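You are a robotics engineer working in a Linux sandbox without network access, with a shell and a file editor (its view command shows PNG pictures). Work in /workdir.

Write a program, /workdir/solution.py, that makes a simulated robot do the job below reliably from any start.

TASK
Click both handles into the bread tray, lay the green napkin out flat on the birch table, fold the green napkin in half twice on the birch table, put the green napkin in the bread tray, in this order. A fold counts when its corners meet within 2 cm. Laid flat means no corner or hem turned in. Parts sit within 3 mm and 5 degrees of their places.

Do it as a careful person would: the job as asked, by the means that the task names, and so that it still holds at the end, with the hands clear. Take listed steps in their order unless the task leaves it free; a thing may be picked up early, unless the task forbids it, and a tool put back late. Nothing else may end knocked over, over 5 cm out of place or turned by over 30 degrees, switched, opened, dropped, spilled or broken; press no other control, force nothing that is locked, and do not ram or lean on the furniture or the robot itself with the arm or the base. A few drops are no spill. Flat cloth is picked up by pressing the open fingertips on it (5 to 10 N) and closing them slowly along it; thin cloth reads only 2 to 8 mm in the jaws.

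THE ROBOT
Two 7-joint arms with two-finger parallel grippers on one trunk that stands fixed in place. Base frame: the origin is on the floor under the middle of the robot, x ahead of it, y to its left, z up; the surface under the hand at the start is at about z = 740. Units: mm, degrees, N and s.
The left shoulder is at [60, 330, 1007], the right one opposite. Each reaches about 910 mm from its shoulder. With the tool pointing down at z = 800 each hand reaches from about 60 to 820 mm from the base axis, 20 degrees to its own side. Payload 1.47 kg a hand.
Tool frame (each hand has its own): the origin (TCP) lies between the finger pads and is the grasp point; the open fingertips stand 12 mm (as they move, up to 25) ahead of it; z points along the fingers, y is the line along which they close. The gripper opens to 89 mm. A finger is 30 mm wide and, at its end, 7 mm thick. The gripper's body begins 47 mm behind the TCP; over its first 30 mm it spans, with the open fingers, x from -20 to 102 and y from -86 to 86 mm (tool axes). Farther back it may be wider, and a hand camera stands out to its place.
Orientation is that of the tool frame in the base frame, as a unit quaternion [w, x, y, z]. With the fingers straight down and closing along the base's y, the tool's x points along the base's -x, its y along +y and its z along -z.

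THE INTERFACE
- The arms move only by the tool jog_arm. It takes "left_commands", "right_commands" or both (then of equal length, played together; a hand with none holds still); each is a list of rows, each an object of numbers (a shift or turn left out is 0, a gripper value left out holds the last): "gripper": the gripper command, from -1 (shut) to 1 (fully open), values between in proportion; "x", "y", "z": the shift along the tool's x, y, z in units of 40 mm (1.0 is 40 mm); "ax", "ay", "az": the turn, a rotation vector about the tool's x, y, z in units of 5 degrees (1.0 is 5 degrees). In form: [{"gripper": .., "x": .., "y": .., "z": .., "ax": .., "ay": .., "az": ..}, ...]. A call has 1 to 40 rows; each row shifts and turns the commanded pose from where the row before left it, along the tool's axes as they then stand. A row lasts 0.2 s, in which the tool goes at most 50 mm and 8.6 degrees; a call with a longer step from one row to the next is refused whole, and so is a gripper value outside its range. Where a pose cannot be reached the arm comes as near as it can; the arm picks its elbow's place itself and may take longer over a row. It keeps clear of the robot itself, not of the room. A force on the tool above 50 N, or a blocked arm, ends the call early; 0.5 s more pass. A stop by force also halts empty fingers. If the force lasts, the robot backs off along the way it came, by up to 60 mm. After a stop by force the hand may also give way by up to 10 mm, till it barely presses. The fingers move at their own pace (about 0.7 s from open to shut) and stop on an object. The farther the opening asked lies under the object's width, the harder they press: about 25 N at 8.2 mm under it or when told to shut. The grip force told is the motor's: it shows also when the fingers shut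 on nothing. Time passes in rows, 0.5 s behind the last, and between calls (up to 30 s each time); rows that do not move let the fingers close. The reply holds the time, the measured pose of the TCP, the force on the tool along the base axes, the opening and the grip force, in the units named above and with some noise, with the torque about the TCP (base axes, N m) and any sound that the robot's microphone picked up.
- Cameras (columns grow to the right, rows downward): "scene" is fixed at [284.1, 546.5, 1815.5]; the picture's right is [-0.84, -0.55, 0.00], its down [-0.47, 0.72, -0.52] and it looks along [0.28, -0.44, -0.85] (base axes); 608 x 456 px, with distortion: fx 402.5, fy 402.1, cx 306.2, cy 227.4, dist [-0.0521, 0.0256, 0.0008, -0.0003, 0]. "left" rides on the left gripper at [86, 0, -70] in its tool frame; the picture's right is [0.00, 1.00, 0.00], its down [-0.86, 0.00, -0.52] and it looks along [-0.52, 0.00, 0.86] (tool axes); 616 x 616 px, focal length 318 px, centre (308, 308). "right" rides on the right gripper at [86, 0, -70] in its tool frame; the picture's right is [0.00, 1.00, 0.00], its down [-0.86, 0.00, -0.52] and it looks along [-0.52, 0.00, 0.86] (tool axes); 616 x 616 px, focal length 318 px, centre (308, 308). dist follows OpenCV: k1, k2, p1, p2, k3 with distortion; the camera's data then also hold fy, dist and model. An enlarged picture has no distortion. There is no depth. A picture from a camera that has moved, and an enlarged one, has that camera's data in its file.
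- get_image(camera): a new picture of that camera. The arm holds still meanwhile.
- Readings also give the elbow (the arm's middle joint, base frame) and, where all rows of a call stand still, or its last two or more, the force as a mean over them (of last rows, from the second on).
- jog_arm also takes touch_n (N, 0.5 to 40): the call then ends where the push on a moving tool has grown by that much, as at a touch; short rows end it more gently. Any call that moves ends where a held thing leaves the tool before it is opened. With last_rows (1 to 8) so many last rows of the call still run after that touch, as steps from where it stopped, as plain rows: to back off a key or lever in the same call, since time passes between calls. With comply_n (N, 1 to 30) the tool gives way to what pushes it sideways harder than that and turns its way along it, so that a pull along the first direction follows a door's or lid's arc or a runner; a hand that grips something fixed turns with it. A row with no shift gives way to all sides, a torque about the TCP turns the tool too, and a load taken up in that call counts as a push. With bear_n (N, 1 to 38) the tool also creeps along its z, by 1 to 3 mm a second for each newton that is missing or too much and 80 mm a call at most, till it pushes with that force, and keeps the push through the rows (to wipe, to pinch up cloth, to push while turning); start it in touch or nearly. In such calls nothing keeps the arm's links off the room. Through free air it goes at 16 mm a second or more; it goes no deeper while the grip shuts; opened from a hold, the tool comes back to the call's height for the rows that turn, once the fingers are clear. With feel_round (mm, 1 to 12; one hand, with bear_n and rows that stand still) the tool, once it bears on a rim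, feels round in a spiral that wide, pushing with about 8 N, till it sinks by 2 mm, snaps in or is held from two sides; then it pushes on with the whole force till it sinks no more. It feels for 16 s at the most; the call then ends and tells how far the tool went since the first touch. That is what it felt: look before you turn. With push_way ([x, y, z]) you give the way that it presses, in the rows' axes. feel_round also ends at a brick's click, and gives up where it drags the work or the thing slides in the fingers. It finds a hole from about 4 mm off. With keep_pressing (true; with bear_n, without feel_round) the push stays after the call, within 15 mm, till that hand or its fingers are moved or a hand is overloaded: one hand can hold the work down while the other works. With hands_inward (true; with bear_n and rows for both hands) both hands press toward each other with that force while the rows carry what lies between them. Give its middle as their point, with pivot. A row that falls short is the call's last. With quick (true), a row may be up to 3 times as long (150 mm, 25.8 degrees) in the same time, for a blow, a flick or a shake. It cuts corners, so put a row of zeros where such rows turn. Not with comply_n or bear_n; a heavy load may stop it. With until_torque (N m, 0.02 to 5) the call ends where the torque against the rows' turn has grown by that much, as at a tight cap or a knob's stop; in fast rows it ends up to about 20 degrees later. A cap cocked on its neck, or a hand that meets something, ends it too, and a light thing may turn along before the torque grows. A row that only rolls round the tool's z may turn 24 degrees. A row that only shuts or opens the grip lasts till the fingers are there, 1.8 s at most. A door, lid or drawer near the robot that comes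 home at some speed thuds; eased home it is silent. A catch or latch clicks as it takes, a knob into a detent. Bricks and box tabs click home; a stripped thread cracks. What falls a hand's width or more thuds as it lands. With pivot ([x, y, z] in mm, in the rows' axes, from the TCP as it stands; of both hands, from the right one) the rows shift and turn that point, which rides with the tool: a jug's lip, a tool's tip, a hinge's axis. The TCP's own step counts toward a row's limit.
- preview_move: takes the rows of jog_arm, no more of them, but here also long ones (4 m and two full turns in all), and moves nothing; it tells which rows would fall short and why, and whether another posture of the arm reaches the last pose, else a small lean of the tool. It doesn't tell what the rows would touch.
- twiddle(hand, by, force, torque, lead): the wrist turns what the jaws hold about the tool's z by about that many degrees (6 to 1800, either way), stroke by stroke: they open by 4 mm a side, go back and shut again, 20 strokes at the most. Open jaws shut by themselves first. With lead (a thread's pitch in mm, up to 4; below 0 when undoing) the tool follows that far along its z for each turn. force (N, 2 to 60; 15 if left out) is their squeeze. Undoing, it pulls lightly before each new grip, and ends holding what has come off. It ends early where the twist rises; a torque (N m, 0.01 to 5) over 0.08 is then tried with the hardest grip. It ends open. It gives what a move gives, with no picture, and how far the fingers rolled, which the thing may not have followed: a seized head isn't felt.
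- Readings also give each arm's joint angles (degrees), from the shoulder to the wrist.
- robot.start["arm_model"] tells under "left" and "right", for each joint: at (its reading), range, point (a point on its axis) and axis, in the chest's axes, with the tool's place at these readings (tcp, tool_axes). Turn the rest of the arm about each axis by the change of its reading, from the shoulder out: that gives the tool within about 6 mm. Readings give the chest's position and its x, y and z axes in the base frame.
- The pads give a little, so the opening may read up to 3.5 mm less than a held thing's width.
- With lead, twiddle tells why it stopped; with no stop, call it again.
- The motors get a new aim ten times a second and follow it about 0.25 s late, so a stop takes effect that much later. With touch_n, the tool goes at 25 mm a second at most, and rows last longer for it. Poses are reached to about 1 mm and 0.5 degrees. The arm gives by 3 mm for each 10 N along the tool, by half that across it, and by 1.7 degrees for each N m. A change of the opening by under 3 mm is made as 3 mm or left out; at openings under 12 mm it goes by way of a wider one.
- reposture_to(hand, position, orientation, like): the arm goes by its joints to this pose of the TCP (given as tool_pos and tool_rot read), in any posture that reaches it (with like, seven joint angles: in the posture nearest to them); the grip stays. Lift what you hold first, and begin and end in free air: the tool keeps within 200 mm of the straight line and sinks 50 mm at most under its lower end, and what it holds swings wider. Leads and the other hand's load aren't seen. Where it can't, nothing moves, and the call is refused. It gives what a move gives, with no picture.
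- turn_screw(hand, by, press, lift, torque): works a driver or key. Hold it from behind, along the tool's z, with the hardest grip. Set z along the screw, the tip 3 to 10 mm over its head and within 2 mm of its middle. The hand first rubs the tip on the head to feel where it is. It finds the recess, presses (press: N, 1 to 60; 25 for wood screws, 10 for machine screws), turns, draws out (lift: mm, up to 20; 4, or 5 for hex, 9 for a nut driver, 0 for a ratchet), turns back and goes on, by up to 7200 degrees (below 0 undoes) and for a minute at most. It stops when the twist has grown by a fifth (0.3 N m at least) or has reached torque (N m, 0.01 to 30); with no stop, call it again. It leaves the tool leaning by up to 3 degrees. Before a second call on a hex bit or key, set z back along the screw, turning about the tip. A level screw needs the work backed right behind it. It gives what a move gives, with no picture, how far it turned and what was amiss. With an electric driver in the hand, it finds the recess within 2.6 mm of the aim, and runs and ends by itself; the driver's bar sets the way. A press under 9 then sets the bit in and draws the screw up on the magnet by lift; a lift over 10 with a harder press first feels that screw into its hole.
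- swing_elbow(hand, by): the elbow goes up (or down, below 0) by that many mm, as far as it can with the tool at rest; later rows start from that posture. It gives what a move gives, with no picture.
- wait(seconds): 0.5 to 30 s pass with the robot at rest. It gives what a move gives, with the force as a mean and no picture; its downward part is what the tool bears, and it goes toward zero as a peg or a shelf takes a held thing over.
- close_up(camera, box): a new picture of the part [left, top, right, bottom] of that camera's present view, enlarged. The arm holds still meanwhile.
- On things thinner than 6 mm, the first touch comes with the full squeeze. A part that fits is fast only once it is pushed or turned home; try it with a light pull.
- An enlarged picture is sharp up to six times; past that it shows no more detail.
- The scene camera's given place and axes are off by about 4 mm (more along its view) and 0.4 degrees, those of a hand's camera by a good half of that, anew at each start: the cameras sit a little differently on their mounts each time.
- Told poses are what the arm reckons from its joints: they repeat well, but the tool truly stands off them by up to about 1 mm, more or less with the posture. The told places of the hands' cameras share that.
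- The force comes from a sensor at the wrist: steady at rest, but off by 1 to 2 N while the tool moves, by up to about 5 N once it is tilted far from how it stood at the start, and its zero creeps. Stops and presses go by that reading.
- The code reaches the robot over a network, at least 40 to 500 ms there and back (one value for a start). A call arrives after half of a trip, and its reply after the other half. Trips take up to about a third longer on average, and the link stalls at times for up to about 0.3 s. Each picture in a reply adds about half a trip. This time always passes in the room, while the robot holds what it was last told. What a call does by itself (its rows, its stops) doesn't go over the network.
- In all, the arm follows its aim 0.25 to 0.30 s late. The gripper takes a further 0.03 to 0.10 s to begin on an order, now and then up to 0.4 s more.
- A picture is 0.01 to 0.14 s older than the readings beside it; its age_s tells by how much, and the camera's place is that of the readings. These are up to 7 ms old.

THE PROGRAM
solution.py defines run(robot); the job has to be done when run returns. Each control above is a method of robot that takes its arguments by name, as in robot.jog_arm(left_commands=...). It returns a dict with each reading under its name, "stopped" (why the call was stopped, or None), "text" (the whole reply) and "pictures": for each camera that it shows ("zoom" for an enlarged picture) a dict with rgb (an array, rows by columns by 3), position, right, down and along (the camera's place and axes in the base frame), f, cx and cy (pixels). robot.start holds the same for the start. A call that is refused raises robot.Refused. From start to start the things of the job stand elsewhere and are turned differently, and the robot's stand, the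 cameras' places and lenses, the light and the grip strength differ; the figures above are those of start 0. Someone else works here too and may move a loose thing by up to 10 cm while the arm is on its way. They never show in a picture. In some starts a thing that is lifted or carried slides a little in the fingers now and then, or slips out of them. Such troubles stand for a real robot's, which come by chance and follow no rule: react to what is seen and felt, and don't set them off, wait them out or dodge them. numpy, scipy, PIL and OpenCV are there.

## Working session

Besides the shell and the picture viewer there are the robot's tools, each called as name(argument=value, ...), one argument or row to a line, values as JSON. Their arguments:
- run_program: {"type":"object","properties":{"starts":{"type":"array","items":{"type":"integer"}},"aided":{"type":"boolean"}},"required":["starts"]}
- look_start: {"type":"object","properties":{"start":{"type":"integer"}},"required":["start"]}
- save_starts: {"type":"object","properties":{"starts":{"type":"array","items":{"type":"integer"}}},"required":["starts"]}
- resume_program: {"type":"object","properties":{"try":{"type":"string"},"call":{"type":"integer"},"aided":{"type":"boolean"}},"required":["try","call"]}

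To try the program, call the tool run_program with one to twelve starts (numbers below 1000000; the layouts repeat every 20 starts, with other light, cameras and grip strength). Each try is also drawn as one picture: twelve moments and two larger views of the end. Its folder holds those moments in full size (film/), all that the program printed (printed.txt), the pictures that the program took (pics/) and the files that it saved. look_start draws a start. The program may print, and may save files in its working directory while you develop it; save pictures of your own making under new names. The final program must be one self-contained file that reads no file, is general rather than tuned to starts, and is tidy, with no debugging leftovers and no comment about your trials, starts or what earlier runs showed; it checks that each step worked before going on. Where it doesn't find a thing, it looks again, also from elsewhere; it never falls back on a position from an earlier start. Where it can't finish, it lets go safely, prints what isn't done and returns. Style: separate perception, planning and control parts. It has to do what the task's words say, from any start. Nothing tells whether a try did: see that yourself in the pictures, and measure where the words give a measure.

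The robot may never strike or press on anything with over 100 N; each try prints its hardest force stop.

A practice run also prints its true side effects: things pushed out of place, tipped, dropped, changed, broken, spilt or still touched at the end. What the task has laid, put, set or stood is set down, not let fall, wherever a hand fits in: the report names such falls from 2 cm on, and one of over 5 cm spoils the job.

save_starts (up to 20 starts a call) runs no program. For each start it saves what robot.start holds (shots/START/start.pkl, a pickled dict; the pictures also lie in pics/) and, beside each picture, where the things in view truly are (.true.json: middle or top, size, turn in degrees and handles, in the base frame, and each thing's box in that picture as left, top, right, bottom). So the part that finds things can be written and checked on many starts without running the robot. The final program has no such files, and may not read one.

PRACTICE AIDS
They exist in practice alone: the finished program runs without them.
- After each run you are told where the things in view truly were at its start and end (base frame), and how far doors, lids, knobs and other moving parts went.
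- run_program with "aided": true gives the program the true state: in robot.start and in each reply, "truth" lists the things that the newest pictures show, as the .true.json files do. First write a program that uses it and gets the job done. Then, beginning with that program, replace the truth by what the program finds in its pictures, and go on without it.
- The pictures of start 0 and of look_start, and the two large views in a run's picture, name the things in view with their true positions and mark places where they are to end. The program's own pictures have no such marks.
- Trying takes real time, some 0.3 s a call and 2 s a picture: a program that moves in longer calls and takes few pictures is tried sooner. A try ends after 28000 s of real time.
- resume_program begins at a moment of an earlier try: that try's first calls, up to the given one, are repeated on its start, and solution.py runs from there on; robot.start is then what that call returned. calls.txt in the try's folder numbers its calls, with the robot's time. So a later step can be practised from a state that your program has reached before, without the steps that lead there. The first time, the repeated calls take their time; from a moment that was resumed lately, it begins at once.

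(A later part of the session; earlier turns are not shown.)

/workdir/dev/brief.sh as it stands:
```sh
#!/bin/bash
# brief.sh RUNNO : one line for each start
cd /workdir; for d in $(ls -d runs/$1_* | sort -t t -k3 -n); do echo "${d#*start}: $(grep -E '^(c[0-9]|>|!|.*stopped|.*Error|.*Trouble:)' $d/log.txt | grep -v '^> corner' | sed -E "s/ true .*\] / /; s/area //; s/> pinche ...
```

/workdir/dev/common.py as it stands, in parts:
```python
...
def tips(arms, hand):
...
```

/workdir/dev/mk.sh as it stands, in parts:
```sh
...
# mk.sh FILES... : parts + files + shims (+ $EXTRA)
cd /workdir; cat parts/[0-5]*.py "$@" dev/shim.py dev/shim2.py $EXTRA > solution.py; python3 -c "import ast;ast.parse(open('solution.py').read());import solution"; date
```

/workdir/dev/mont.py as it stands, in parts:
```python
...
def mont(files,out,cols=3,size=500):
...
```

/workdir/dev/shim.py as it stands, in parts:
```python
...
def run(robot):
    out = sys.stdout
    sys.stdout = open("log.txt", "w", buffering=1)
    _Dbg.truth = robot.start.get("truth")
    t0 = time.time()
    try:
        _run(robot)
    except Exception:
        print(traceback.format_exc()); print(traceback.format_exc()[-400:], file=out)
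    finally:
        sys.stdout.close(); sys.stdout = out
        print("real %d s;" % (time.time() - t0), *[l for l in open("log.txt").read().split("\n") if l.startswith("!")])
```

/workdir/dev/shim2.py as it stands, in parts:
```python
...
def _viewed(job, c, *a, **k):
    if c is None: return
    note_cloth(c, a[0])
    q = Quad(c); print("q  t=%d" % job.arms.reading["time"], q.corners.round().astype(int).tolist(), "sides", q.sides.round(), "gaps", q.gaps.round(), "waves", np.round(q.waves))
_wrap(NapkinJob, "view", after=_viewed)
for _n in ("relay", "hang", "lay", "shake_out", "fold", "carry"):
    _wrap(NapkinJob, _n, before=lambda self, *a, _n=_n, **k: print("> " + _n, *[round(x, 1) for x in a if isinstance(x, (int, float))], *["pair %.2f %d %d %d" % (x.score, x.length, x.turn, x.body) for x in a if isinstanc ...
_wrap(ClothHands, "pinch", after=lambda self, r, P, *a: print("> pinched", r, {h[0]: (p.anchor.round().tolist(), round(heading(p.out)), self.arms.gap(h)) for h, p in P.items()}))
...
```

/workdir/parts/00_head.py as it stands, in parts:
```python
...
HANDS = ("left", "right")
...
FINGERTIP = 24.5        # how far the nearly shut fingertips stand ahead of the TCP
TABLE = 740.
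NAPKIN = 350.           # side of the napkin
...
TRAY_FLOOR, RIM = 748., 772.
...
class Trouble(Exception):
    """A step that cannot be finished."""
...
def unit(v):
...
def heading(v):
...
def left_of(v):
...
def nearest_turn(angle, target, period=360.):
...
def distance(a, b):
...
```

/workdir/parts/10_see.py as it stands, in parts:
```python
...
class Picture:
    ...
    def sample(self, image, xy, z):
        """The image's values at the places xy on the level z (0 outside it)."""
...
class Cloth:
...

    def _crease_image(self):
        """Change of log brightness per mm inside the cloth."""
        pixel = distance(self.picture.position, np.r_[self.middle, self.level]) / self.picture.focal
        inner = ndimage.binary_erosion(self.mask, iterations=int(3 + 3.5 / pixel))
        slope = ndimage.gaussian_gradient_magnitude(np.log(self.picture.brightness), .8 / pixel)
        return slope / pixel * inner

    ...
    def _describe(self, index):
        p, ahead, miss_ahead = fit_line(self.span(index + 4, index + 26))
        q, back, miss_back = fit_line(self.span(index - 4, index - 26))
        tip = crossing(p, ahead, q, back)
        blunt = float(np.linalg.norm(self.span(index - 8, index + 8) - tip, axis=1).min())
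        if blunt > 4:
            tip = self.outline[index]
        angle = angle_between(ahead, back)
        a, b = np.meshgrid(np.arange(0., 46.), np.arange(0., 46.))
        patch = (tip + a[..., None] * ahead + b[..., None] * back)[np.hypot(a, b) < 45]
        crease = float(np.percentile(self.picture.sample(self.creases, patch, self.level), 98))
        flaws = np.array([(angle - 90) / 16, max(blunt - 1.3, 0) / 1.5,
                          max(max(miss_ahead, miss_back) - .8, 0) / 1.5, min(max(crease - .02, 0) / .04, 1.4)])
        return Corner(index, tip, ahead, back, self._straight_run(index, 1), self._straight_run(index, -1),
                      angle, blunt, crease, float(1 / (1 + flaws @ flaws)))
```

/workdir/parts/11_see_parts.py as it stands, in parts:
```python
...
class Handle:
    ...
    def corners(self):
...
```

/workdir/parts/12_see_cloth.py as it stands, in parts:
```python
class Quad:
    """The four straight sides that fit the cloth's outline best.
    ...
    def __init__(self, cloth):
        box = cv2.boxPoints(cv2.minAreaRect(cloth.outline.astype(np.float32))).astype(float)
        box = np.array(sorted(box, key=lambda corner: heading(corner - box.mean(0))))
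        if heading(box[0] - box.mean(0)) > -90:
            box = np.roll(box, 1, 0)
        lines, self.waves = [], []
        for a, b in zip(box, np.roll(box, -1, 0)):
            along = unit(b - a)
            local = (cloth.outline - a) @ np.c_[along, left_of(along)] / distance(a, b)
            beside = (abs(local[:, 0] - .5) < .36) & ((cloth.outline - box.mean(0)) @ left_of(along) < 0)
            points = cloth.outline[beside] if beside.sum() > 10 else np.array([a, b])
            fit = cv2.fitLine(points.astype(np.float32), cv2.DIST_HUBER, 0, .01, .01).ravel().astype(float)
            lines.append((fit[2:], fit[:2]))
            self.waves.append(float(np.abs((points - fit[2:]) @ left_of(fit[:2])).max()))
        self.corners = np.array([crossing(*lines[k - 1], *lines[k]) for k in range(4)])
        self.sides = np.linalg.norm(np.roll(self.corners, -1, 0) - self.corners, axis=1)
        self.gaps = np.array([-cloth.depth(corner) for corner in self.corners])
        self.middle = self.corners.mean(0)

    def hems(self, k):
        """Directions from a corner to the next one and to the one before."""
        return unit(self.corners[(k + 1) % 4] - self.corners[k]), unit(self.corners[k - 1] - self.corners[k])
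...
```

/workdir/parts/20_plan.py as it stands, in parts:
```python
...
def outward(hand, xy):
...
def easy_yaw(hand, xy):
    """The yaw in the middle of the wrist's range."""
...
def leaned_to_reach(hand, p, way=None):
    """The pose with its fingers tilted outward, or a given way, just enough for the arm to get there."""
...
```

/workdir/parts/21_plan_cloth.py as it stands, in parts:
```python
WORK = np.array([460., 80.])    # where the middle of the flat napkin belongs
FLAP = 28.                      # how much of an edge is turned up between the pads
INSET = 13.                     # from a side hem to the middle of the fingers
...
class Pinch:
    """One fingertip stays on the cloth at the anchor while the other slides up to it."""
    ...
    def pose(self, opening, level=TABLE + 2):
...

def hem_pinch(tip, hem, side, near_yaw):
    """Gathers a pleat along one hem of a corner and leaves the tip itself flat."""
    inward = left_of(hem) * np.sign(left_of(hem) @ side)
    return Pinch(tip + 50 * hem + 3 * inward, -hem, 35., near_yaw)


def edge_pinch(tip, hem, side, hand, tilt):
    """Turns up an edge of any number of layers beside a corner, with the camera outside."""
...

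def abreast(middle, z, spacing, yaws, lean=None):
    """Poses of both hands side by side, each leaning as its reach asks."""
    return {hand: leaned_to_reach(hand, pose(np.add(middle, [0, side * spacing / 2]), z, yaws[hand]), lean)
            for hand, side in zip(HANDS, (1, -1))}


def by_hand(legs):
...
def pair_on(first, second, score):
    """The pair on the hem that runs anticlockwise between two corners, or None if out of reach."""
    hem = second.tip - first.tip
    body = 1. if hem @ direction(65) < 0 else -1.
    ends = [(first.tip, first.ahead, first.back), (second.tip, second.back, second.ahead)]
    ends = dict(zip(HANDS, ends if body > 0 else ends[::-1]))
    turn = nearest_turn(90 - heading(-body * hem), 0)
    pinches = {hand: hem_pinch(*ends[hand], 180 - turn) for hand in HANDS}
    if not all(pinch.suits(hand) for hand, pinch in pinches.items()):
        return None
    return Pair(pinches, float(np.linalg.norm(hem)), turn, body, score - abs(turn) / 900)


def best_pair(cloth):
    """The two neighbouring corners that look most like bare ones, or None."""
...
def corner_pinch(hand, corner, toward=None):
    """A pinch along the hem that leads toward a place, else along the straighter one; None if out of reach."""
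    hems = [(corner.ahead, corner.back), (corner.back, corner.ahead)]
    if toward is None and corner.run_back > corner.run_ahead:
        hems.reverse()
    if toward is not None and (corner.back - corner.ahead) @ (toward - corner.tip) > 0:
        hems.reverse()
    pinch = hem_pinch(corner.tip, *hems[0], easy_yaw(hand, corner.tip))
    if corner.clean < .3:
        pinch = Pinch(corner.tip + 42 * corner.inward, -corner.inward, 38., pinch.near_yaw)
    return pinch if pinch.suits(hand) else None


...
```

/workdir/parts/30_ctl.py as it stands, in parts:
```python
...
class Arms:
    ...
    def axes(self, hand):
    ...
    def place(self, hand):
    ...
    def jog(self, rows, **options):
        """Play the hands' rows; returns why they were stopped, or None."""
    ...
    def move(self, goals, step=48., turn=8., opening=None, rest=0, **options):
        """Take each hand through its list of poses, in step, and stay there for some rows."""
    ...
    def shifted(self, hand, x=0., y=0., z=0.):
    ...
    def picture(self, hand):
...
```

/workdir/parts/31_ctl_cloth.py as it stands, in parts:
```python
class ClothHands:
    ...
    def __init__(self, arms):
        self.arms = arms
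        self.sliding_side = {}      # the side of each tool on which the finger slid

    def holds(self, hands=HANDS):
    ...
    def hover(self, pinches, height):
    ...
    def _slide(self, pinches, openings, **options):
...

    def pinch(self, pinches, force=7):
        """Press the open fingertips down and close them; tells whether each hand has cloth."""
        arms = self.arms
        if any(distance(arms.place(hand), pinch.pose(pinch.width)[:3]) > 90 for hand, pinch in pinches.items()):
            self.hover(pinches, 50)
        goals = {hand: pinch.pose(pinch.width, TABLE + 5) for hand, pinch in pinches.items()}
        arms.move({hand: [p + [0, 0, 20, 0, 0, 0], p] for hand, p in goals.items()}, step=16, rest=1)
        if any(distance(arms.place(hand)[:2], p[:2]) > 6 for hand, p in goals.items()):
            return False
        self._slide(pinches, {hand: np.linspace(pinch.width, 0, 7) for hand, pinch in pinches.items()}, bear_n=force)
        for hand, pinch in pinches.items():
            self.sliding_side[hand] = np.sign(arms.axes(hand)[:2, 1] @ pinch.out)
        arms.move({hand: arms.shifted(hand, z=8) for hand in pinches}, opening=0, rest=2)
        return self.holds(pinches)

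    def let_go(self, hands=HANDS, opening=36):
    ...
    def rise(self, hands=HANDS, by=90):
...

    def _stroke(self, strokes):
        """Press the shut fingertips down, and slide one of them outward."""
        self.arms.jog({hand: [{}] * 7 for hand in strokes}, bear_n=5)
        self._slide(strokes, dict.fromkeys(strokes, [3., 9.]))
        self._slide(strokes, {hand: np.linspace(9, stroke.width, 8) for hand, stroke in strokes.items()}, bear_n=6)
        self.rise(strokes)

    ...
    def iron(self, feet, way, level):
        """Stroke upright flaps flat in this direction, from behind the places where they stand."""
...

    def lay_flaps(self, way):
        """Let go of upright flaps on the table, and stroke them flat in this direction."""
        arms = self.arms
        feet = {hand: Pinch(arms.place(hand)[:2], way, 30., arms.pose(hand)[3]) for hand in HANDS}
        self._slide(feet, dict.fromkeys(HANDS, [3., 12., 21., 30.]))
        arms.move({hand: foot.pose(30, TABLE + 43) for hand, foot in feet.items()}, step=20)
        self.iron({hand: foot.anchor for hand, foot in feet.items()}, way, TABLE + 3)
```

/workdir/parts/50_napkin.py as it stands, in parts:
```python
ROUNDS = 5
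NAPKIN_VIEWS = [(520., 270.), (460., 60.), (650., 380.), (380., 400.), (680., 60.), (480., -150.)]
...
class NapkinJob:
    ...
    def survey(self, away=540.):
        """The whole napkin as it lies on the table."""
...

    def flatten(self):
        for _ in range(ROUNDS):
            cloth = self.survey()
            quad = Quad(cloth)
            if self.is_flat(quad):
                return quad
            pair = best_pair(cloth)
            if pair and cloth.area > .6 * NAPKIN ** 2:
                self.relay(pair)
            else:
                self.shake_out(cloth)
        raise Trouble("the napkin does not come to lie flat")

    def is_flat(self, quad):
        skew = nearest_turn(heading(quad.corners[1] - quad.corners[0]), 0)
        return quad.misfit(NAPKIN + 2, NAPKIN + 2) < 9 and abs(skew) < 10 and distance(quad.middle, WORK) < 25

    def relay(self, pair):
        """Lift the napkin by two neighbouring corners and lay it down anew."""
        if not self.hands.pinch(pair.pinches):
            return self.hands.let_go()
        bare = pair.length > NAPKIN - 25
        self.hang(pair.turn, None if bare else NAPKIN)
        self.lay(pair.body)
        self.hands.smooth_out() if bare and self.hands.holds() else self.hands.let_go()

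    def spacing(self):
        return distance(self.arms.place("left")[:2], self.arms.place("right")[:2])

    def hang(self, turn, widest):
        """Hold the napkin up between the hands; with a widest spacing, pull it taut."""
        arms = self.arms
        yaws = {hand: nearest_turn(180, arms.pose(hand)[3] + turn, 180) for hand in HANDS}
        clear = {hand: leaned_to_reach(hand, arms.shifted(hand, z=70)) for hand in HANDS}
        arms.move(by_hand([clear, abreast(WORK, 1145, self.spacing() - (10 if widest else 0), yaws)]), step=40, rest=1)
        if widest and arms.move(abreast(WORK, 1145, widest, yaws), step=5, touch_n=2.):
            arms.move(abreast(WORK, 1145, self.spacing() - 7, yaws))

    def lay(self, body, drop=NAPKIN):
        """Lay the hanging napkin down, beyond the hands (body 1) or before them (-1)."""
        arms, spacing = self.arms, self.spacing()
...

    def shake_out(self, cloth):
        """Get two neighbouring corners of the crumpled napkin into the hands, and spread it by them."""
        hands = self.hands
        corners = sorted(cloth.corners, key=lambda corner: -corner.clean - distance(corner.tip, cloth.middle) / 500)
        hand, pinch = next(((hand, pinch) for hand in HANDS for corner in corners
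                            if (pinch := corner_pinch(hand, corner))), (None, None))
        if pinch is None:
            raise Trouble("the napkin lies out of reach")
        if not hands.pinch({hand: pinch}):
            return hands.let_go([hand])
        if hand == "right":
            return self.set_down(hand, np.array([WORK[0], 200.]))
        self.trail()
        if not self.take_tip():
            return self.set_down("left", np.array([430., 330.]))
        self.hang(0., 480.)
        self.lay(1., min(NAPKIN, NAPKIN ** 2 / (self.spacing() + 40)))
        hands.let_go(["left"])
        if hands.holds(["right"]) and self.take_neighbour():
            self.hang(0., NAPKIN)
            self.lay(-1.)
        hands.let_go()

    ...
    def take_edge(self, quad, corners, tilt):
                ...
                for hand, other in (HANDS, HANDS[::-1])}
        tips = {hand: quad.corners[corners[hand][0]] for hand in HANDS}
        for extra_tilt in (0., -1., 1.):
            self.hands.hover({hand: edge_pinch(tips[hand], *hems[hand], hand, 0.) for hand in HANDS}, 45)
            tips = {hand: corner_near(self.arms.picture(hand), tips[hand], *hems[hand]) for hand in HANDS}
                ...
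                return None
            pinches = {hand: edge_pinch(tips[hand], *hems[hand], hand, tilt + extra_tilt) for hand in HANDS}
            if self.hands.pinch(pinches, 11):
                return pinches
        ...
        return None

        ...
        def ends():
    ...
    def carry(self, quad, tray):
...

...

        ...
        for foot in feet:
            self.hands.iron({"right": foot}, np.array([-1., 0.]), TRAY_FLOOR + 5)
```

View /workdir/tmp/m.png

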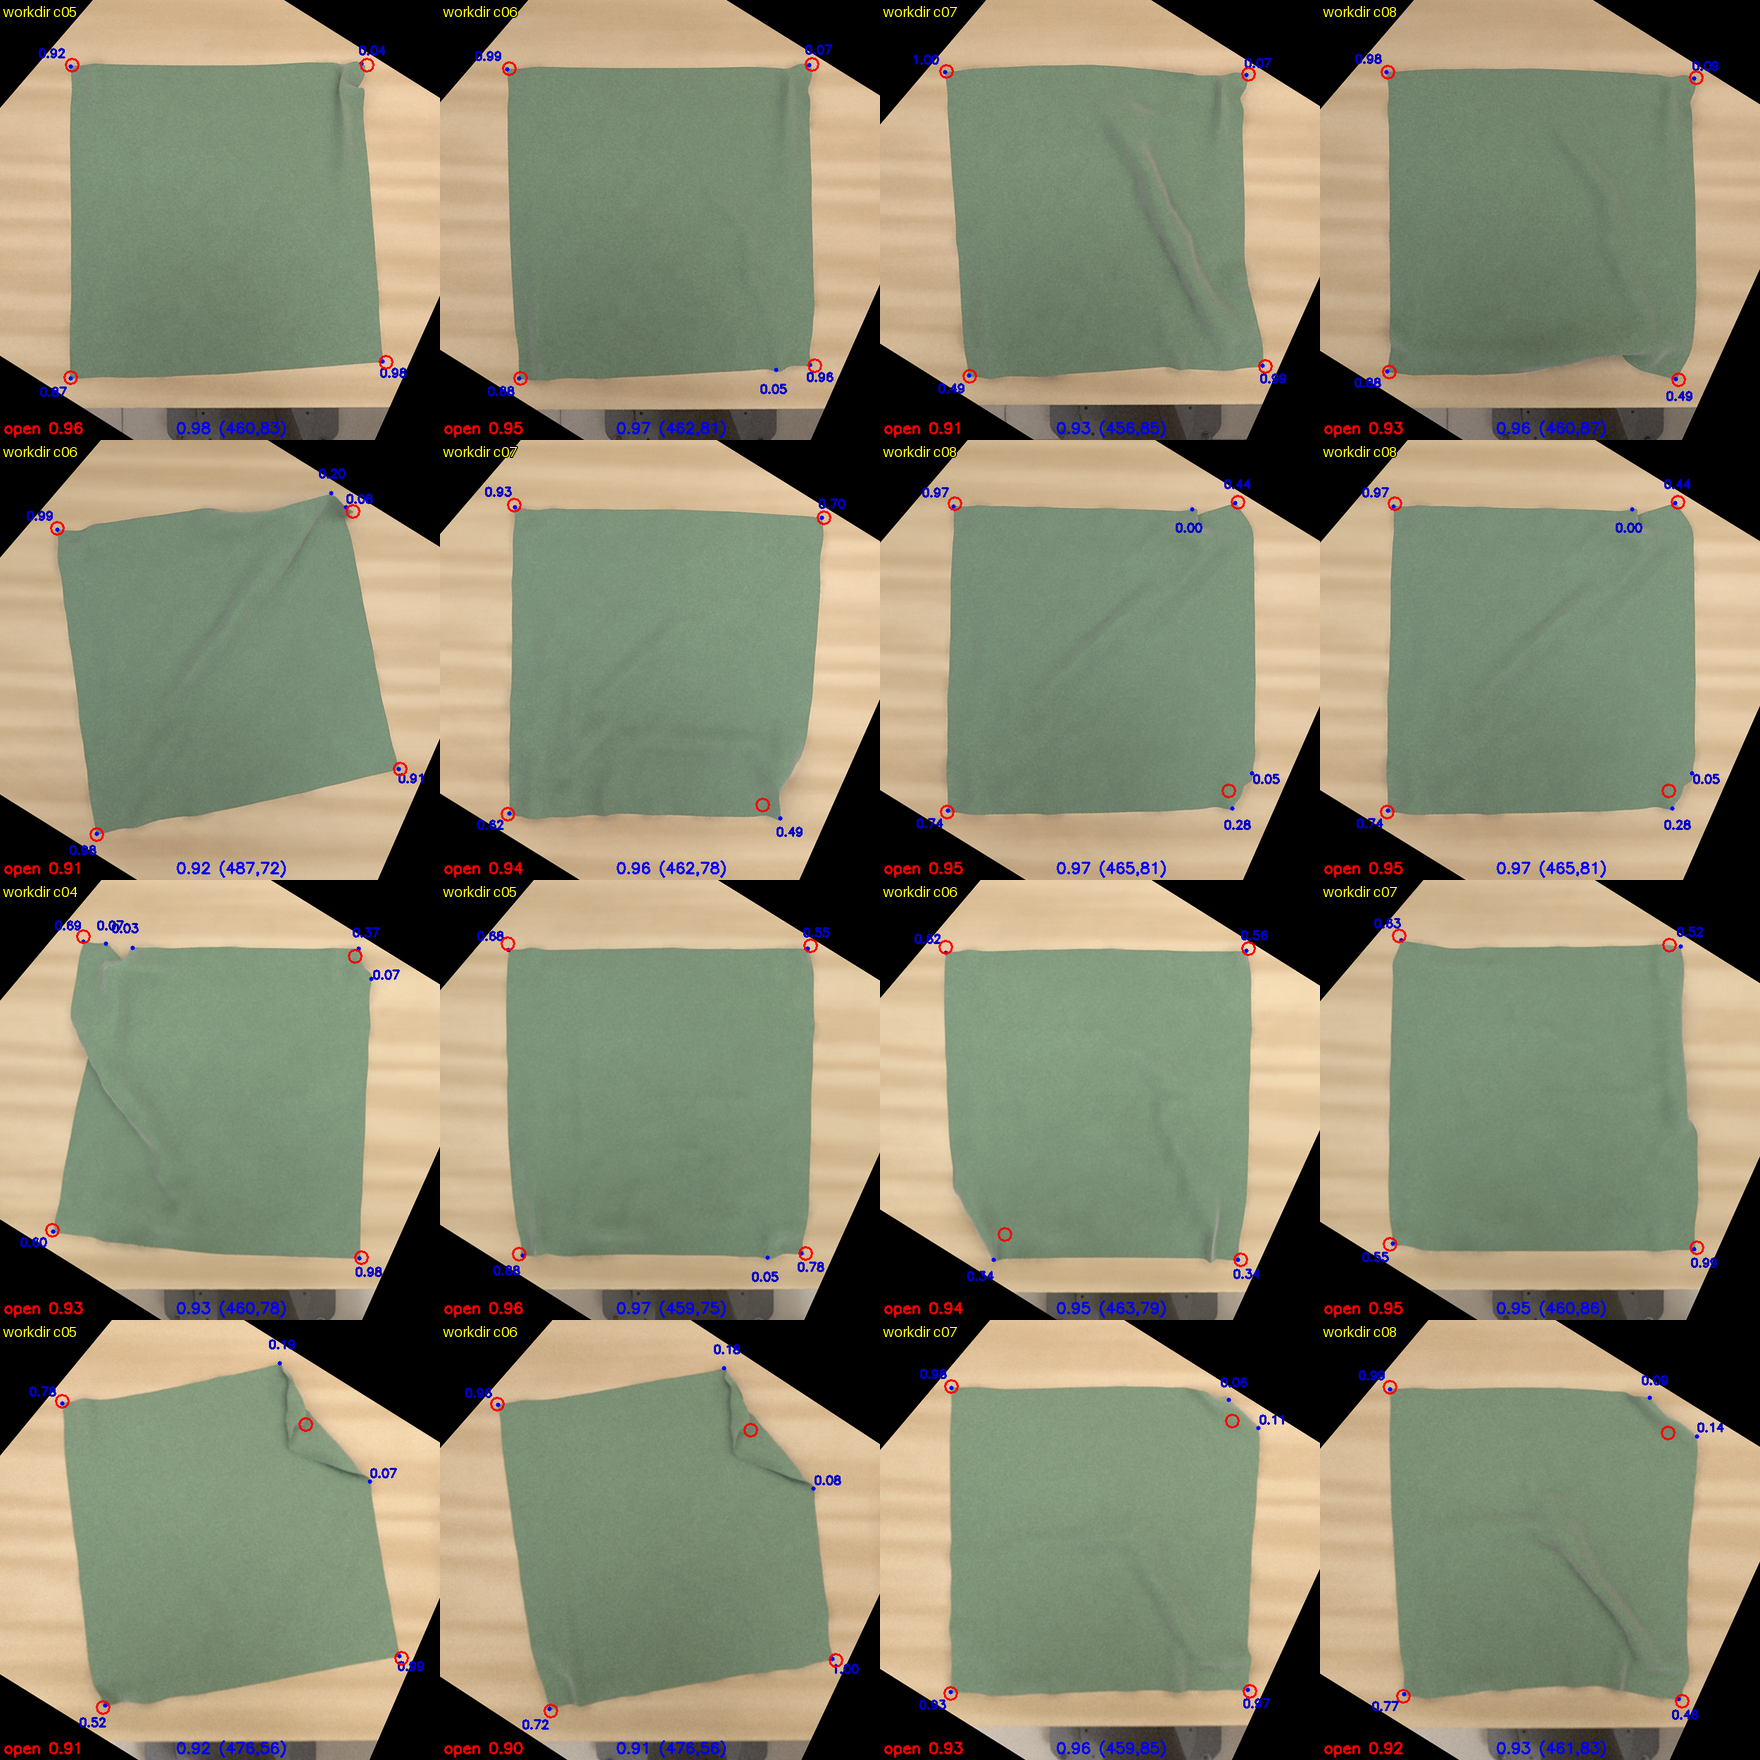

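```bash
cd /workdir; python3 - <<'E'
def sub(f,a,b):
    s=open(f).read(); assert s.count(a)==1,(f,a,s.count(a)); open(f,'w').write(s.replace(a,b))
def between(f,a,b,new):
    s=open(f).read(); i=s.index(a); j=s.index(b,i) if b else len(s); open(f,'w').write(s[:i]+new+s[j:])
f='parts/10_see.py'
sub(f,'''        a, b = np.meshgrid(np.arange(0., 46.), np.arange(0., 46.))
        patch = (tip + a[..., None] * ahead + b[..., None] * back)[np.hypot(a, b) < 45]
        crease = float(np.percentile(self.picture.sample(self.creases, patch, self.level), 98))
''','''        crease = self.crease_near(tip, ahead, back, 45.)
''')
sub(f,'''    def _crease_image(self):''','''    def crease_near(self, tip, ahead, back, reach):
        """The strength of the folds seen within reach of a corner."""
        a, b = np.meshgrid(np.arange(reach), np.arange(reach))
        patch = (tip + a[..., None] * ahead + b[..., None] * back)[np.hypot(a, b) < reach]
        return float(np.percentile(self.picture.sample(self.creases, patch, self.level), 98))

    def _crease_image(self):''')
f='parts/12_see_cloth.py'
sub(f,'''        self.middle = self.corners.mean(0)
''','''        self.middle = self.corners.mean(0)
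        self.creases = np.array([cloth.crease_near(self.corners[k], *self.hems(k), 55. + 2 * max(self.gaps[k], 0))
                                 for k in range(4)])
''')
f='parts/21_plan_cloth.py'
between(f,"def hem_pinch(","def abreast(",'''def edge_pinch(tip, hem, side, near_yaw, tilt=1., margin=10.):
    """Turns up the cloth's edge beside a corner, from which a hem and a side lead away."""
    inward = left_of(hem) * np.sign(left_of(hem) @ side)
    return Pinch(tip + INSET * hem + FLAP * inward, -inward, FLAP + margin, near_yaw, tilt)


def corner_stroke(hand, quad, k):
    """Irons a corner outward, from behind whatever lies turned over on it."""
    inward = unit(sum(quad.hems(k)))
    depth = max(55., 2 * quad.gaps[k] + 30)
    return Pinch(quad.corners[k] + depth * inward, -inward, min(85., depth + 3), easy_yaw(hand, quad.corners[k]))


''')
sub(f,"pinches = {hand: hem_pinch(*ends[hand], 180 - turn) for hand in HANDS}","pinches = {hand: edge_pinch(*ends[hand], yaw - turn) for hand, yaw in zip(HANDS, (90, 270))}")
sub(f,"pinch = hem_pinch(corner.tip, *hems[0], easy_yaw(hand, corner.tip))","pinch = edge_pinch(corner.tip, *hems[0], easy_yaw(hand, corner.tip))")
sub(f,"corner.clean < .3:\n        pinch = Pinch(corner.tip + 42 * corner.inward, -corner.inward, 38., pinch.near_yaw)","corner.clean < .2:\n        pinch = Pinch(corner.tip + 36 * corner.inward, -corner.inward, 44., pinch.near_yaw, 1.)")
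f='parts/31_ctl_cloth.py'
sub(f,"        self.sliding_side = {}      # the side of each tool on which the finger slid\n","")
sub(f,"""        for hand, pinch in pinches.items():
            self.sliding_side[hand] = np.sign(arms.axes(hand)[:2, 1] @ pinch.out)
""","")
sub(f,"def pinch(self, pinches, force=7):","def pinch(self, pinches):"); sub(f,"bear_n=force","bear_n=10")
between(f,"    def _stroke(","    def lay_flaps",'''    def iron(self, strokes, level=TABLE + 2):
        """Press the shut fingertips down, and slide one of them outward."""
        arms = self.arms
        if any(distance(arms.place(hand), stroke.pose(3, level)[:3]) > 130 for hand, stroke in strokes.items()):
            self.hover(strokes, 60)
        arms.move({hand: [stroke.pose(3, level + up) for up in (38, 22, 5)] for hand, stroke in strokes.items()},
                  step=14, opening=3)
        arms.jog({hand: [{}] * 7 for hand in strokes}, bear_n=5)
        self._slide(strokes, dict.fromkeys(strokes, [3., 9.]))
        self._slide(strokes, {hand: np.linspace(9, stroke.width, 10) for hand, stroke in strokes.items()}, bear_n=6)
        self.rise(strokes)

''')
sub(f,"self.iron({hand: foot.anchor for hand, foot in feet.items()}, way, TABLE + 3)","self.iron({hand: flap_stroke(foot.anchor, way, foot.yaw) for hand, foot in feet.items()})")
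sub('parts/21_plan_cloth.py',"def corner_stroke(",'''def flap_stroke(foot, way, yaw):
    """Irons an upright flap flat, from behind the place where it stands."""
    return Pinch(foot - 18 * way, way, 50., yaw, -.7)


def corner_stroke(''')
f='parts/50_napkin.py'
sub(f,'self.hands.iron({"right": foot}, np.array([-1., 0.]), TRAY_FLOOR + 5)','self.hands.iron({"right": flap_stroke(foot, np.array([-1., 0.]), 90.)}, TRAY_FLOOR + 5)')
between(f,"    def flatten(self):","    def shake_out(",'''    def flatten(self):
        """Work the napkin till it lies flat and square in its place."""
        ironed = False
        for _ in range(ROUNDS):
            cloth = self.survey()
            quad, pair = Quad(cloth), best_pair(cloth)
            flawed = [k for k in range(4) if quad.gaps[k] > 5 or quad.creases[k] > .03]
            if self.is_in_place(quad) and not flawed:
                return quad
            if self.is_in_place(quad) and not ironed:
                self.iron_corners(quad, flawed)
                ironed = True
            elif pair and cloth.area > .55 * NAPKIN ** 2:
                self.relay(pair, ironed)
                ironed = False
            else:
                self.shake_out(cloth)
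        raise Trouble("the napkin does not come to lie flat")

    def is_in_place(self, quad):
        skew = nearest_turn(heading(quad.corners[1] - quad.corners[0]), 0)
        return (np.abs(quad.sides - NAPKIN - 2).max() < 11 and max(quad.waves) < 12
                and abs(skew) < 8 and distance(quad.middle, WORK) < 25)

    def iron_corners(self, quad, flawed):
        for row in ({"right": 0, "left": 3}, {"right": 1, "left": 2}):
            strokes = {hand: corner_stroke(hand, quad, k) for hand, k in row.items() if k in flawed}
            if strokes:
                self.hands.iron(strokes)

    def relay(self, pair, flip):
        """Lift the napkin by two neighbouring corners and lay it down anew, on either face."""
        if not self.hands.pinch(pair.pinches):
            return self.hands.let_go()
        body = -pair.body if flip else pair.body
        self.hang(pair.turn, NAPKIN - 2 * INSET)
        self.lay(body)
        self.hands.lay_flaps(np.array([-body, 0.]))

    def spacing(self):
        return distance(self.arms.place("left")[:2], self.arms.place("right")[:2])

    def hang(self, turn, widest):
        """Hold the napkin up between the hands, and pull it taut."""
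        arms = self.arms
        yaws = {hand: nearest_turn(90, np.clip(arms.pose(hand)[3] + turn, 1, 359), 180) for hand in HANDS}
        clear = {hand: leaned_to_reach(hand, arms.shifted(hand, z=70)) for hand in HANDS}
        spacing = min(self.spacing(), widest) - 6
        arms.move(by_hand([clear, abreast(WORK, 1145, spacing, yaws)]), step=40, rest=1)
        if arms.move(abreast(WORK, 1145, widest, yaws), step=5, touch_n=2.):
            arms.move(abreast(WORK, 1145, self.spacing() - 6, yaws))

    def lay(self, body, drop=NAPKIN - FLAP):
        """Lay the hanging napkin down, beyond the hands (body 1) or before them (-1)."""
        arms, spacing = self.arms, self.spacing()
        yaws = {hand: nearest_turn(90, arms.pose(hand)[3], 180) for hand in HANDS}
        start, end, top = WORK[0] + body * 230, WORK[0] - body * (NAPKIN / 2 - FLAP), TABLE + FINGERTIP + drop + 24

        def at(*stops):
            return by_hand([abreast([x, WORK[1]], z, spacing, yaws) for x, z in stops])

        arms.move(at((start, top)), step=30, rest=3)
        arms.move(at((start - body * 35, top - 45), (end + body * 70, 800), (end, 771)), step=30)
        self.last_seen = WORK

''')
sub(f,"min(NAPKIN, NAPKIN ** 2 / (self.spacing() + 40))","min(NAPKIN, NAPKIN ** 2 / (self.spacing() + 40)) - 10")
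sub(f,"self.hang(0., NAPKIN)","self.hang(0., NAPKIN)")
sub(f,"""        tips = {hand: quad.corners[corners[hand][0]] for hand in HANDS}
""","""        tips = {hand: quad.corners[corners[hand][0]] for hand in HANDS}
        yaws = {hand: nearest_turn(heading(hems[hand][0]), easy_yaw(hand, tips[hand])) for hand in HANDS}
""")
sub(f,"edge_pinch(tips[hand], *hems[hand], hand, 0.)","edge_pinch(tips[hand], *hems[hand], yaws[hand])")
sub(f,"edge_pinch(tips[hand], *hems[hand], hand, tilt + extra_tilt)","edge_pinch(tips[hand], *hems[hand], yaws[hand], tilt + extra_tilt, 7.)")
sub(f,"self.hands.pinch(pinches, 11)","self.hands.pinch(pinches)")
sub(f,"ROUNDS = 5","ROUNDS = 8")
sub('dev/shim2.py','"waves", np.round(q.waves))','"waves", np.round(q.waves), "cr", (q.creases * 1000).round())')
sub('dev/shim2.py','"shake_out", "fold"','"shake_out", "iron_corners", "fold"')
sub('dev/shim2.py','if isinstance(x, (int, float))],','if isinstance(x, (int, float))], *[x for x in a if isinstance(x, list)],')
sub('dev/shim.py','print(traceback.format_exc()[-400:], file=out)','print(traceback.format_exc().strip().split("\\n")[-1][-60:], file=out)')
sub('dev/mont.py' ,'import','import') if False else None
E
sed -i 's/s\/.\*stopped(\[^|\]{0,25}).\*\/STOP\\1\/;/s\/.*stopped.*(touch|the push|push).*\/T\/; s\/.*stopped([^|]{0,60}).*\/STOP\\1\/; s\/(hang|lay) ([-0-9]+).*\/\\1\\2\/;/' dev/brief.sh; grep -h -m1 stopped runs/030_start0/log.txt | sed 's/.*stopped/stopped/' | cut -c1-200;  grep -h stopped runs/030_start10/log.txt | sed -n 3p | cut -c1-500; cat dev/mont.py
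dev/mk.sh dev/n1.py; python3 dev/mock2.py | cut -c1-400
```

```text
stopped in row 15 (right hand): the force on the tool changed by as much as was asked; the commanded pose now lies on the row's line, as far along as the tool got
    #49 t=108.3 jog_arm  | l [301.4, 138.5, 771.5, 193.2, -0.0, 0.1] F[-0.7, 0.5, 0.4] M[-0.08, -0.07, 0.0] g1.9/28 | r [338.9, -97.7, 770.1, 189.5, -0.1, 0.1] F[-0.1, -0.4, -0.1] M[0.03, 0.04, -0.01] g0.0/23 stopped in row 3 (right hand): the held thing left the tool; the commanded pose is now the measured one
import sys,glob
from PIL import Image, ImageDraw
def mont(files,out,cols=3,size=500):
    rows=(len(files)+cols-1)//cols
    ims=[Image.open(f).convert('RGB') for f in files]
    H=max(int(im.height*size/im.width) for im in ims)
    W=Image.new('RGB',(cols*size,rows*H))
    for i,(f,im) in enumerate(zip(files,ims)):
        im=im.resize((size,int(im.height*size/im.width)),Image.LANCZOS)
        ImageDraw.Draw(im).text((3,3),f.split('/')[1][:14]+' '+f.split('/')[-1][:-4],fill=(255,255,0),font_size=14,stroke_width=1,stroke_fill=(0,0,0))
        W.paste(im,((i%cols)*size,(i//cols)*H))
    W.save(out)
if __name__=='__main__':
    mont(sys.argv[3:],'tmp/m.png',int(sys.argv[1]),int(sys.argv[2]))
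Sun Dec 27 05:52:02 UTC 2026
real 2 s; ! flat t=115 ! fold 1 True t=149 ! fold 2 True t=181 !WRIST left 172.0030404131658 !WRIST left 172.7926582534447 !WRIST left 173.5907449819167 !WRIST left 174.39712296280112 !WRIST left 174.39712296280112 !WRIST left 174.39712296280112 !WRIST left 174.39712296280112 !WRIST left 174.39712296280112 !WRIST left 174.39712296280118 !WRIST left 174.39712296280118 !WRIST left 174.39712296280123
```

```bash
cd /workdir; sed -i "s|f.split('/')\[1\]\[:14\]|f.split('/')[-2][:14]|" dev/mont.py; cat > dev/brief.py <<'E'
import sys,glob,re
for d in sorted(glob.glob(f'/workdir/runs/{sys.argv[1]}_*'),key=lambda d:int(d.split('start')[1])):
    if len(sys.argv)>2 and d.split('start')[1] not in sys.argv[2:]: continue
    out=[]
    for l in open(d+'/log.txt'):
        l=l.strip()
        if m:=re.match(r'c(\d+) \w+ area ([\d.]+)',l): out.append(f'c{int(m[1])}={m[2][1:] if m[2][0]=="0" else m[2]}')
        elif l.startswith('> pinched'): out.append('P'+''.join(a+b for a,b in re.findall(r"'(.)': \(.*?, -?\d+, ([\d.]+)\)",l)))
        elif l.startswith('> left behind'): out.append('LEFT' if 'True' in l[:20] else '')
        elif l.startswith(('> corner','> hang','> lay')): out.append('NOCORNER' if '-> None' in l else '')
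        elif l.startswith('> '): out.append(re.sub(r'pair [\d.]+ ','',l[2:]).replace('shake_out','SHAKE').replace('iron_corners','iron').replace('True','FLIP').replace(' False','').replace('relay FLIP','FLIP'))
        elif l.startswith('!'): out.append(l[2:])
        elif 'stopped' in l and 'as was asked' not in l: out.append('STOP:'+l.split('stopped')[1][8:60])
        elif re.match(r'\S*(Error|Trouble|Refused)\b',l): out.append(l[-50:])
    print(d.split('start')[1]+':',' '.join(filter(None,out)))
E
```

```text
(no output)
```

run_program(
  starts=[0,1,2,3,7,8,9,10,11,12],
  aided=true,
)

```text
start 0: the program ran to its end; ended at 367 s after 165 calls; force stops 0; side effects: none; picture: runs/031_start0/film.png
truly, at the start (base frame, mm): bread tray middle [411.0, -391.0, 756.0], turned -92.0 degrees; brass handle middle [626.0, -457.0, 779.0], turned 175.0 degrees; brass handle middle [636.0, -337.0, 779.0], turned 175.0 degrees; green napkin middle [487.0, 274.0, 763.0], its own corners [[402.0, 223.0, 741.0], [449.0, 339.0, 741.0], [429.0, 309.0, 795.0], [592.0, 179.0, 741.0]], 22% lying open; bread tray top [411.0, -391.0, 748.0], turned -92.0 degrees; handle block middle [631.0, -397.0, 753.0], turned -95.0 degrees
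truly, at the end (base frame, mm): bread tray middle [411.0, -391.0, 756.0], turned -92.0 degrees; brass handle middle [626.0, -457.0, 779.0], turned 175.0 degrees; brass handle middle [636.0, -337.0, 779.0], turned 175.0 degrees; green napkin middle [434.0, 62.0, 743.0], its own corners [[350.0, -87.0, 741.0], [527.0, -97.0, 741.0], [632.0, 189.0, 753.0], [290.0, 252.0, 749.0]], 81% lying open; birch table top [646.0, -330.0, 740.0], turned -90.0 degrees; bread tray top [411.0, -391.0, 748.0], turned -92.0 degrees
<run_path>.Trouble: the napkin does not come to lie flat
real 1326 s;

start 1: the program ran to its end; ended at 408 s after 186 calls; force stops 0; side effects: none; picture: runs/031_start1/film.png
truly, at the start (base frame, mm): bread tray middle [364.0, -325.0, 756.0], turned -89.0 degrees; brass handle middle [565.0, -394.0, 779.0], turned 179.0 degrees; brass handle middle [568.0, -274.0, 779.0], turned 179.0 degrees; green napkin middle [505.0, 382.0, 761.0], its own corners [[407.0, 346.0, 741.0], [475.0, 445.0, 744.0], [465.0, 454.0, 743.0], [597.0, 286.0, 741.0]], 24% lying open; birch table top [596.0, -280.0, 740.0], turned -90.0 degrees; bread tray top [364.0, -325.0, 748.0], turned -89.0 degrees; handle block middle [566.0, -334.0, 753.0], turned -91.0 degrees
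truly, at the end (base frame, mm): bread tray middle [364.0, -325.0, 756.0], turned -89.0 degrees; brass handle middle [565.0, -394.0, 779.0], turned 179.0 degrees; brass handle middle [568.0, -274.0, 779.0], turned 179.0 degrees; green napkin middle [506.0, 126.0, 741.0], its own corners [[335.0, 304.0, 748.0], [678.0, 271.0, 754.0], [678.0, -51.0, 741.0], [326.0, -44.0, 741.0]], 97% lying open; bread tray top [364.0, -325.0, 748.0], turned -89.0 degrees; handle block middle [566.0, -334.0, 753.0], turned -91.0 degrees
<run_path>.Trouble: the napkin does not come to lie flat
real 1621 s;

start 2: the program ran to its end; ended at 588 s after 259 calls; force stops 0; side effects: none; picture: runs/031_start2/film.png
truly, at the start (base frame, mm): bread tray middle [408.0, -388.0, 756.0], turned -95.0 degrees; brass handle middle [631.0, -459.0, 779.0], turned -175.0 degrees; brass handle middle [620.0, -339.0, 779.0], turned -175.0 degrees; green napkin middle [501.0, 321.0, 761.0], its own corners [[408.0, 286.0, 741.0], [465.0, 387.0, 741.0], [472.0, 339.0, 752.0], [552.0, 218.0, 741.0]], 21% lying open; birch table top [646.0, -330.0, 740.0], turned -90.0 degrees; bread tray top [408.0, -388.0, 748.0], turned -95.0 degrees
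truly, at the end (base frame, mm): bread tray middle [408.0, -388.0, 756.0], turned -95.0 degrees; brass handle middle [631.0, -459.0, 779.0], turned -175.0 degrees; brass handle middle [620.0, -339.0, 779.0], turned -175.0 degrees; green napkin middle [412.0, -383.0, 755.0], its own corners [[514.0, -305.0, 749.0], [508.0, -306.0, 749.0], [480.0, -294.0, 752.0], [492.0, -305.0, 754.0]], 25% lying open; birch table top [646.0, -330.0, 740.0], turned -90.0 degrees; bread tray top [408.0, -388.0, 748.0], turned -95.0 degrees; handle block middle [626.0, -399.0, 753.0], turned -85.0 degrees
real 2163 s; ! flat t=431 ! fold 1 True t=475 ! fold 2 True t=518

start 3: the program ran to its end; ended at 438 s after 212 calls; force stops 0; side effects: none; picture: runs/031_start3/film.png
truly, at the start (base frame, mm): bread tray middle [419.0, -475.0, 756.0], turned -86.0 degrees; brass handle middle [643.0, -544.0, 779.0], turned -173.0 degrees; brass handle middle [630.0, -425.0, 779.0], turned -173.0 degrees; green napkin middle [584.0, 226.0, 761.0], its own corners [[503.0, 154.0, 741.0], [540.0, 271.0, 742.0], [533.0, 302.0, 764.0], [720.0, 163.0, 741.0]], 23% lying open; birch table top [646.0, -430.0, 740.0], turned -90.0 degrees; bread tray top [419.0, -475.0, 748.0], turned -86.0 degrees
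truly, at the end (base frame, mm): bread tray middle [419.0, -475.0, 756.0], turned -86.0 degrees; brass handle middle [643.0, -544.0, 779.0], turned -173.0 degrees; brass handle middle [630.0, -425.0, 779.0], turned -173.0 degrees; green napkin middle [403.0, -463.0, 756.0], its own corners [[501.0, -405.0, 774.0], [476.0, -418.0, 790.0], [469.0, -385.0, 790.0], [455.0, -369.0, 749.0]], 24% lying open; birch table top [646.0, -430.0, 740.0], turned -90.0 degrees; bread tray top [419.0, -475.0, 748.0], turned -86.0 degrees; handle block middle [637.0, -485.0, 753.0], turned -83.0 degrees
real 1718 s; ! flat t=297 ! fold 1 True t=337 ! fold 2 True t=374

start 7: the program ran to its end; ended at 542 s after 261 calls; force stops 0; side effects: none; picture: runs/031_start7/film.png
truly, at the start (base frame, mm): bread tray middle [359.0, -350.0, 756.0], turned -84.0 degrees; brass handle middle [586.0, -410.0, 779.0], turned -167.0 degrees; brass handle middle [559.0, -293.0, 779.0], turned -167.0 degrees; green napkin middle [513.0, 373.0, 761.0], its own corners [[432.0, 320.0, 741.0], [472.0, 429.0, 742.0], [465.0, 409.0, 775.0], [659.0, 320.0, 744.0]], 22% lying open; birch table top [596.0, -280.0, 740.0], turned -90.0 degrees; bread tray top [359.0, -350.0, 748.0], turned -84.0 degrees; handle block middle [573.0, -351.0, 753.0], turned -77.0 degrees
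truly, at the end (base frame, mm): bread tray middle [359.0, -350.0, 756.0], turned -84.0 degrees; brass handle middle [586.0, -410.0, 779.0], turned -167.0 degrees; brass handle middle [559.0, -293.0, 779.0], turned -167.0 degrees; green napkin middle [363.0, -355.0, 751.0], its own corners [[453.0, -274.0, 757.0], [452.0, -273.0, 750.0], [449.0, -271.0, 750.0], [431.0, -268.0, 752.0]], 26% lying open; birch table top [596.0, -280.0, 740.0], turned -90.0 degrees; bread tray top [359.0, -350.0, 748.0], turned -84.0 degrees; handle block middle [573.0, -351.0, 753.0], turned -77.0 degrees
real 2072 s; ! flat t=334 ! fold 1 True t=374 ! fold 2 False t=408 ! fold 2 False t=441 ! fold 2 True t=479

start 8: the program ran to its end; ended at 399 s after 171 calls; force stops 0; side effects: none; picture: runs/031_start8/film.png
truly, at the start (base frame, mm): bread tray middle [389.0, -426.0, 756.0], turned -91.0 degrees; brass handle middle [587.0, -496.0, 779.0], turned -176.0 degrees; brass handle middle [579.0, -376.0, 779.0], turned -176.0 degrees; green napkin middle [499.0, 232.0, 759.0], its own corners [[411.0, 167.0, 741.0], [447.0, 289.0, 741.0], [435.0, 319.0, 771.0], [658.0, 167.0, 741.0]], 30% lying open; birch table top [596.0, -380.0, 740.0], turned -90.0 degrees; bread tray top [389.0, -426.0, 748.0], turned -91.0 degrees; handle block middle [583.0, -436.0, 753.0], turned -86.0 degrees
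truly, at the end (base frame, mm): bread tray middle [389.0, -426.0, 756.0], turned -91.0 degrees; brass handle middle [587.0, -496.0, 779.0], turned -176.0 degrees; brass handle middle [579.0, -376.0, 779.0], turned -176.0 degrees; green napkin middle [381.0, -420.0, 753.0], its own corners [[451.0, -327.0, 761.0], [487.0, -356.0, 749.0], [408.0, -423.0, 751.0], [441.0, -317.0, 757.0]], 27% lying open; birch table top [596.0, -380.0, 740.0], turned -90.0 degrees; bread tray top [389.0, -426.0, 748.0], turned -91.0 degrees; handle block middle [583.0, -436.0, 753.0], turned -86.0 degrees
real 1427 s; ! flat t=238 ! fold 1 True t=284 ! fold 2 True t=328

start 9: the program ran to its end; ended at 466 s after 219 calls; force stops 0; side effects: none; picture: runs/031_start9/film.png
truly, at the start (base frame, mm): bread tray middle [356.0, -317.0, 756.0], turned -96.0 degrees; brass handle middle [582.0, -409.0, 779.0], turned -175.0 degrees; brass handle middle [571.0, -289.0, 779.0], turned -175.0 degrees; green napkin middle [470.0, 330.0, 760.0], its own corners [[381.0, 290.0, 741.0], [422.0, 406.0, 741.0], [448.0, 357.0, 774.0], [529.0, 254.0, 741.0]], 23% lying open; birch table top [596.0, -280.0, 740.0], turned -90.0 degrees; bread tray top [356.0, -317.0, 748.0], turned -96.0 degrees; handle block middle [576.0, -349.0, 753.0], turned -85.0 degrees
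truly, at the end (base frame, mm): bread tray middle [348.0, -313.0, 756.0], turned -95.0 degrees; brass handle middle [582.0, -409.0, 779.0], turned -175.0 degrees; brass handle middle [571.0, -289.0, 779.0], turned -175.0 degrees; green napkin middle [366.0, -315.0, 753.0], its own corners [[443.0, -229.0, 768.0], [435.0, -248.0, 749.0], [451.0, -230.0, 751.0], [450.0, -240.0, 758.0]], 26% lying open; birch table top [596.0, -280.0, 740.0], turned -90.0 degrees; bread tray top [348.0, -313.0, 748.0], turned -95.0 degrees; handle block middle [576.0, -349.0, 753.0], turned -85.0 degrees
real 1801 s; ! flat t=318 ! fold 1 True t=361 ! fold 2 True t=401

start 10: the program did not end by itself; ended at 84 s after 40 calls; force stops 0; side effects: bread napkin is still touched; picture: runs/031_start10/film.png
truly, at the start (base frame, mm): bread tray middle [424.0, -365.0, 756.0], turned -86.0 degrees; brass handle middle [641.0, -438.0, 779.0], turned -174.0 degrees; brass handle middle [629.0, -319.0, 779.0], turned -174.0 degrees; green napkin middle [582.0, 310.0, 760.0], its own corners [[475.0, 271.0, 741.0], [555.0, 379.0, 743.0], [578.0, 362.0, 757.0], [695.0, 193.0, 741.0]], 27% lying open; birch table top [646.0, -330.0, 740.0], turned -90.0 degrees; bread tray top [424.0, -365.0, 748.0], turned -86.0 degrees; handle block middle [635.0, -379.0, 753.0], turned -84.0 degrees
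truly, at the end (base frame, mm): bread tray middle [424.0, -365.0, 756.0], turned -86.0 degrees; brass handle middle [641.0, -438.0, 779.0], turned -174.0 degrees; brass handle middle [629.0, -319.0, 779.0], turned -174.0 degrees; green napkin middle [339.0, 107.0, 750.0], its own corners [[326.0, 243.0, 759.0], [315.0, 0.0, 741.0], [314.0, -121.0, 747.0], [387.0, 139.0, 743.0]], 25% lying open; birch table top [646.0, -330.0, 740.0], turned -90.0 degrees; bread tray top [424.0, -365.0, 748.0], turned -86.0 degrees; handle block middle [635.0, -379.0, 753.0], turned -84.0 degrees

start 11: the program ran to its end; ended at 346 s after 174 calls; force stops 0; side effects: none; picture: runs/031_start11/film.png
truly, at the start (base frame, mm): bread tray middle [415.0, -474.0, 756.0], turned -84.0 degrees; brass handle middle [611.0, -550.0, 779.0], turned -177.0 degrees; brass handle middle [606.0, -431.0, 779.0], turned -177.0 degrees; green napkin middle [498.0, 195.0, 760.0], its own corners [[391.0, 143.0, 741.0], [434.0, 225.0, 741.0], [470.0, 243.0, 762.0], [642.0, 115.0, 741.0]], 29% lying open; birch table top [646.0, -430.0, 740.0], turned -90.0 degrees; bread tray top [415.0, -474.0, 748.0], turned -84.0 degrees
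truly, at the end (base frame, mm): bread tray middle [415.0, -474.0, 756.0], turned -83.0 degrees; brass handle middle [611.0, -550.0, 779.0], turned -177.0 degrees; brass handle middle [606.0, -431.0, 779.0], turned -177.0 degrees; green napkin middle [428.0, -497.0, 759.0], its own corners [[472.0, -519.0, 749.0], [456.0, -513.0, 751.0], [498.0, -388.0, 755.0], [496.0, -416.0, 759.0]], 27% lying open; birch table top [646.0, -430.0, 740.0], turned -90.0 degrees; bread tray top [415.0, -474.0, 748.0], turned -83.0 degrees; handle block middle [609.0, -491.0, 753.0], turned -87.0 degrees
real 1290 s; ! flat t=207 ! fold 1 True t=245 ! fold 2 True t=282

start 12: the program ran to its end; ended at 317 s after 165 calls; force stops 0; side effects: none; picture: runs/031_start12/film.png
truly, at the start (base frame, mm): bread tray middle [379.0, -484.0, 756.0], turned -84.0 degrees; brass handle middle [583.0, -563.0, 779.0], turned -179.0 degrees; brass handle middle [581.0, -443.0, 779.0], turned -179.0 degrees; green napkin middle [462.0, 168.0, 761.0], its own corners [[370.0, 119.0, 741.0], [414.0, 233.0, 741.0], [447.0, 192.0, 771.0], [514.0, 76.0, 741.0]], 21% lying open; birch table top [596.0, -430.0, 740.0], turned -90.0 degrees; bread tray top [379.0, -484.0, 748.0], turned -84.0 degrees; handle block middle [582.0, -503.0, 753.0], turned -89.0 degrees
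truly, at the end (base frame, mm): bread tray middle [379.0, -484.0, 756.0], turned -84.0 degrees; brass handle middle [583.0, -563.0, 779.0], turned -179.0 degrees; brass handle middle [581.0, -443.0, 779.0], turned -179.0 degrees; green napkin middle [400.0, -504.0, 760.0], its own corners [[469.0, -407.0, 765.0], [459.0, -405.0, 749.0], [412.0, -506.0, 749.0], [445.0, -543.0, 760.0]], 27% lying open; birch table top [596.0, -430.0, 740.0], turned -90.0 degrees; bread tray top [379.0, -484.0, 748.0], turned -84.0 degrees; handle block middle [582.0, -503.0, 753.0], turned -89.0 degrees
real 1177 s; ! flat t=185 ! fold 1 True t=224 ! fold 2 True t=259
```

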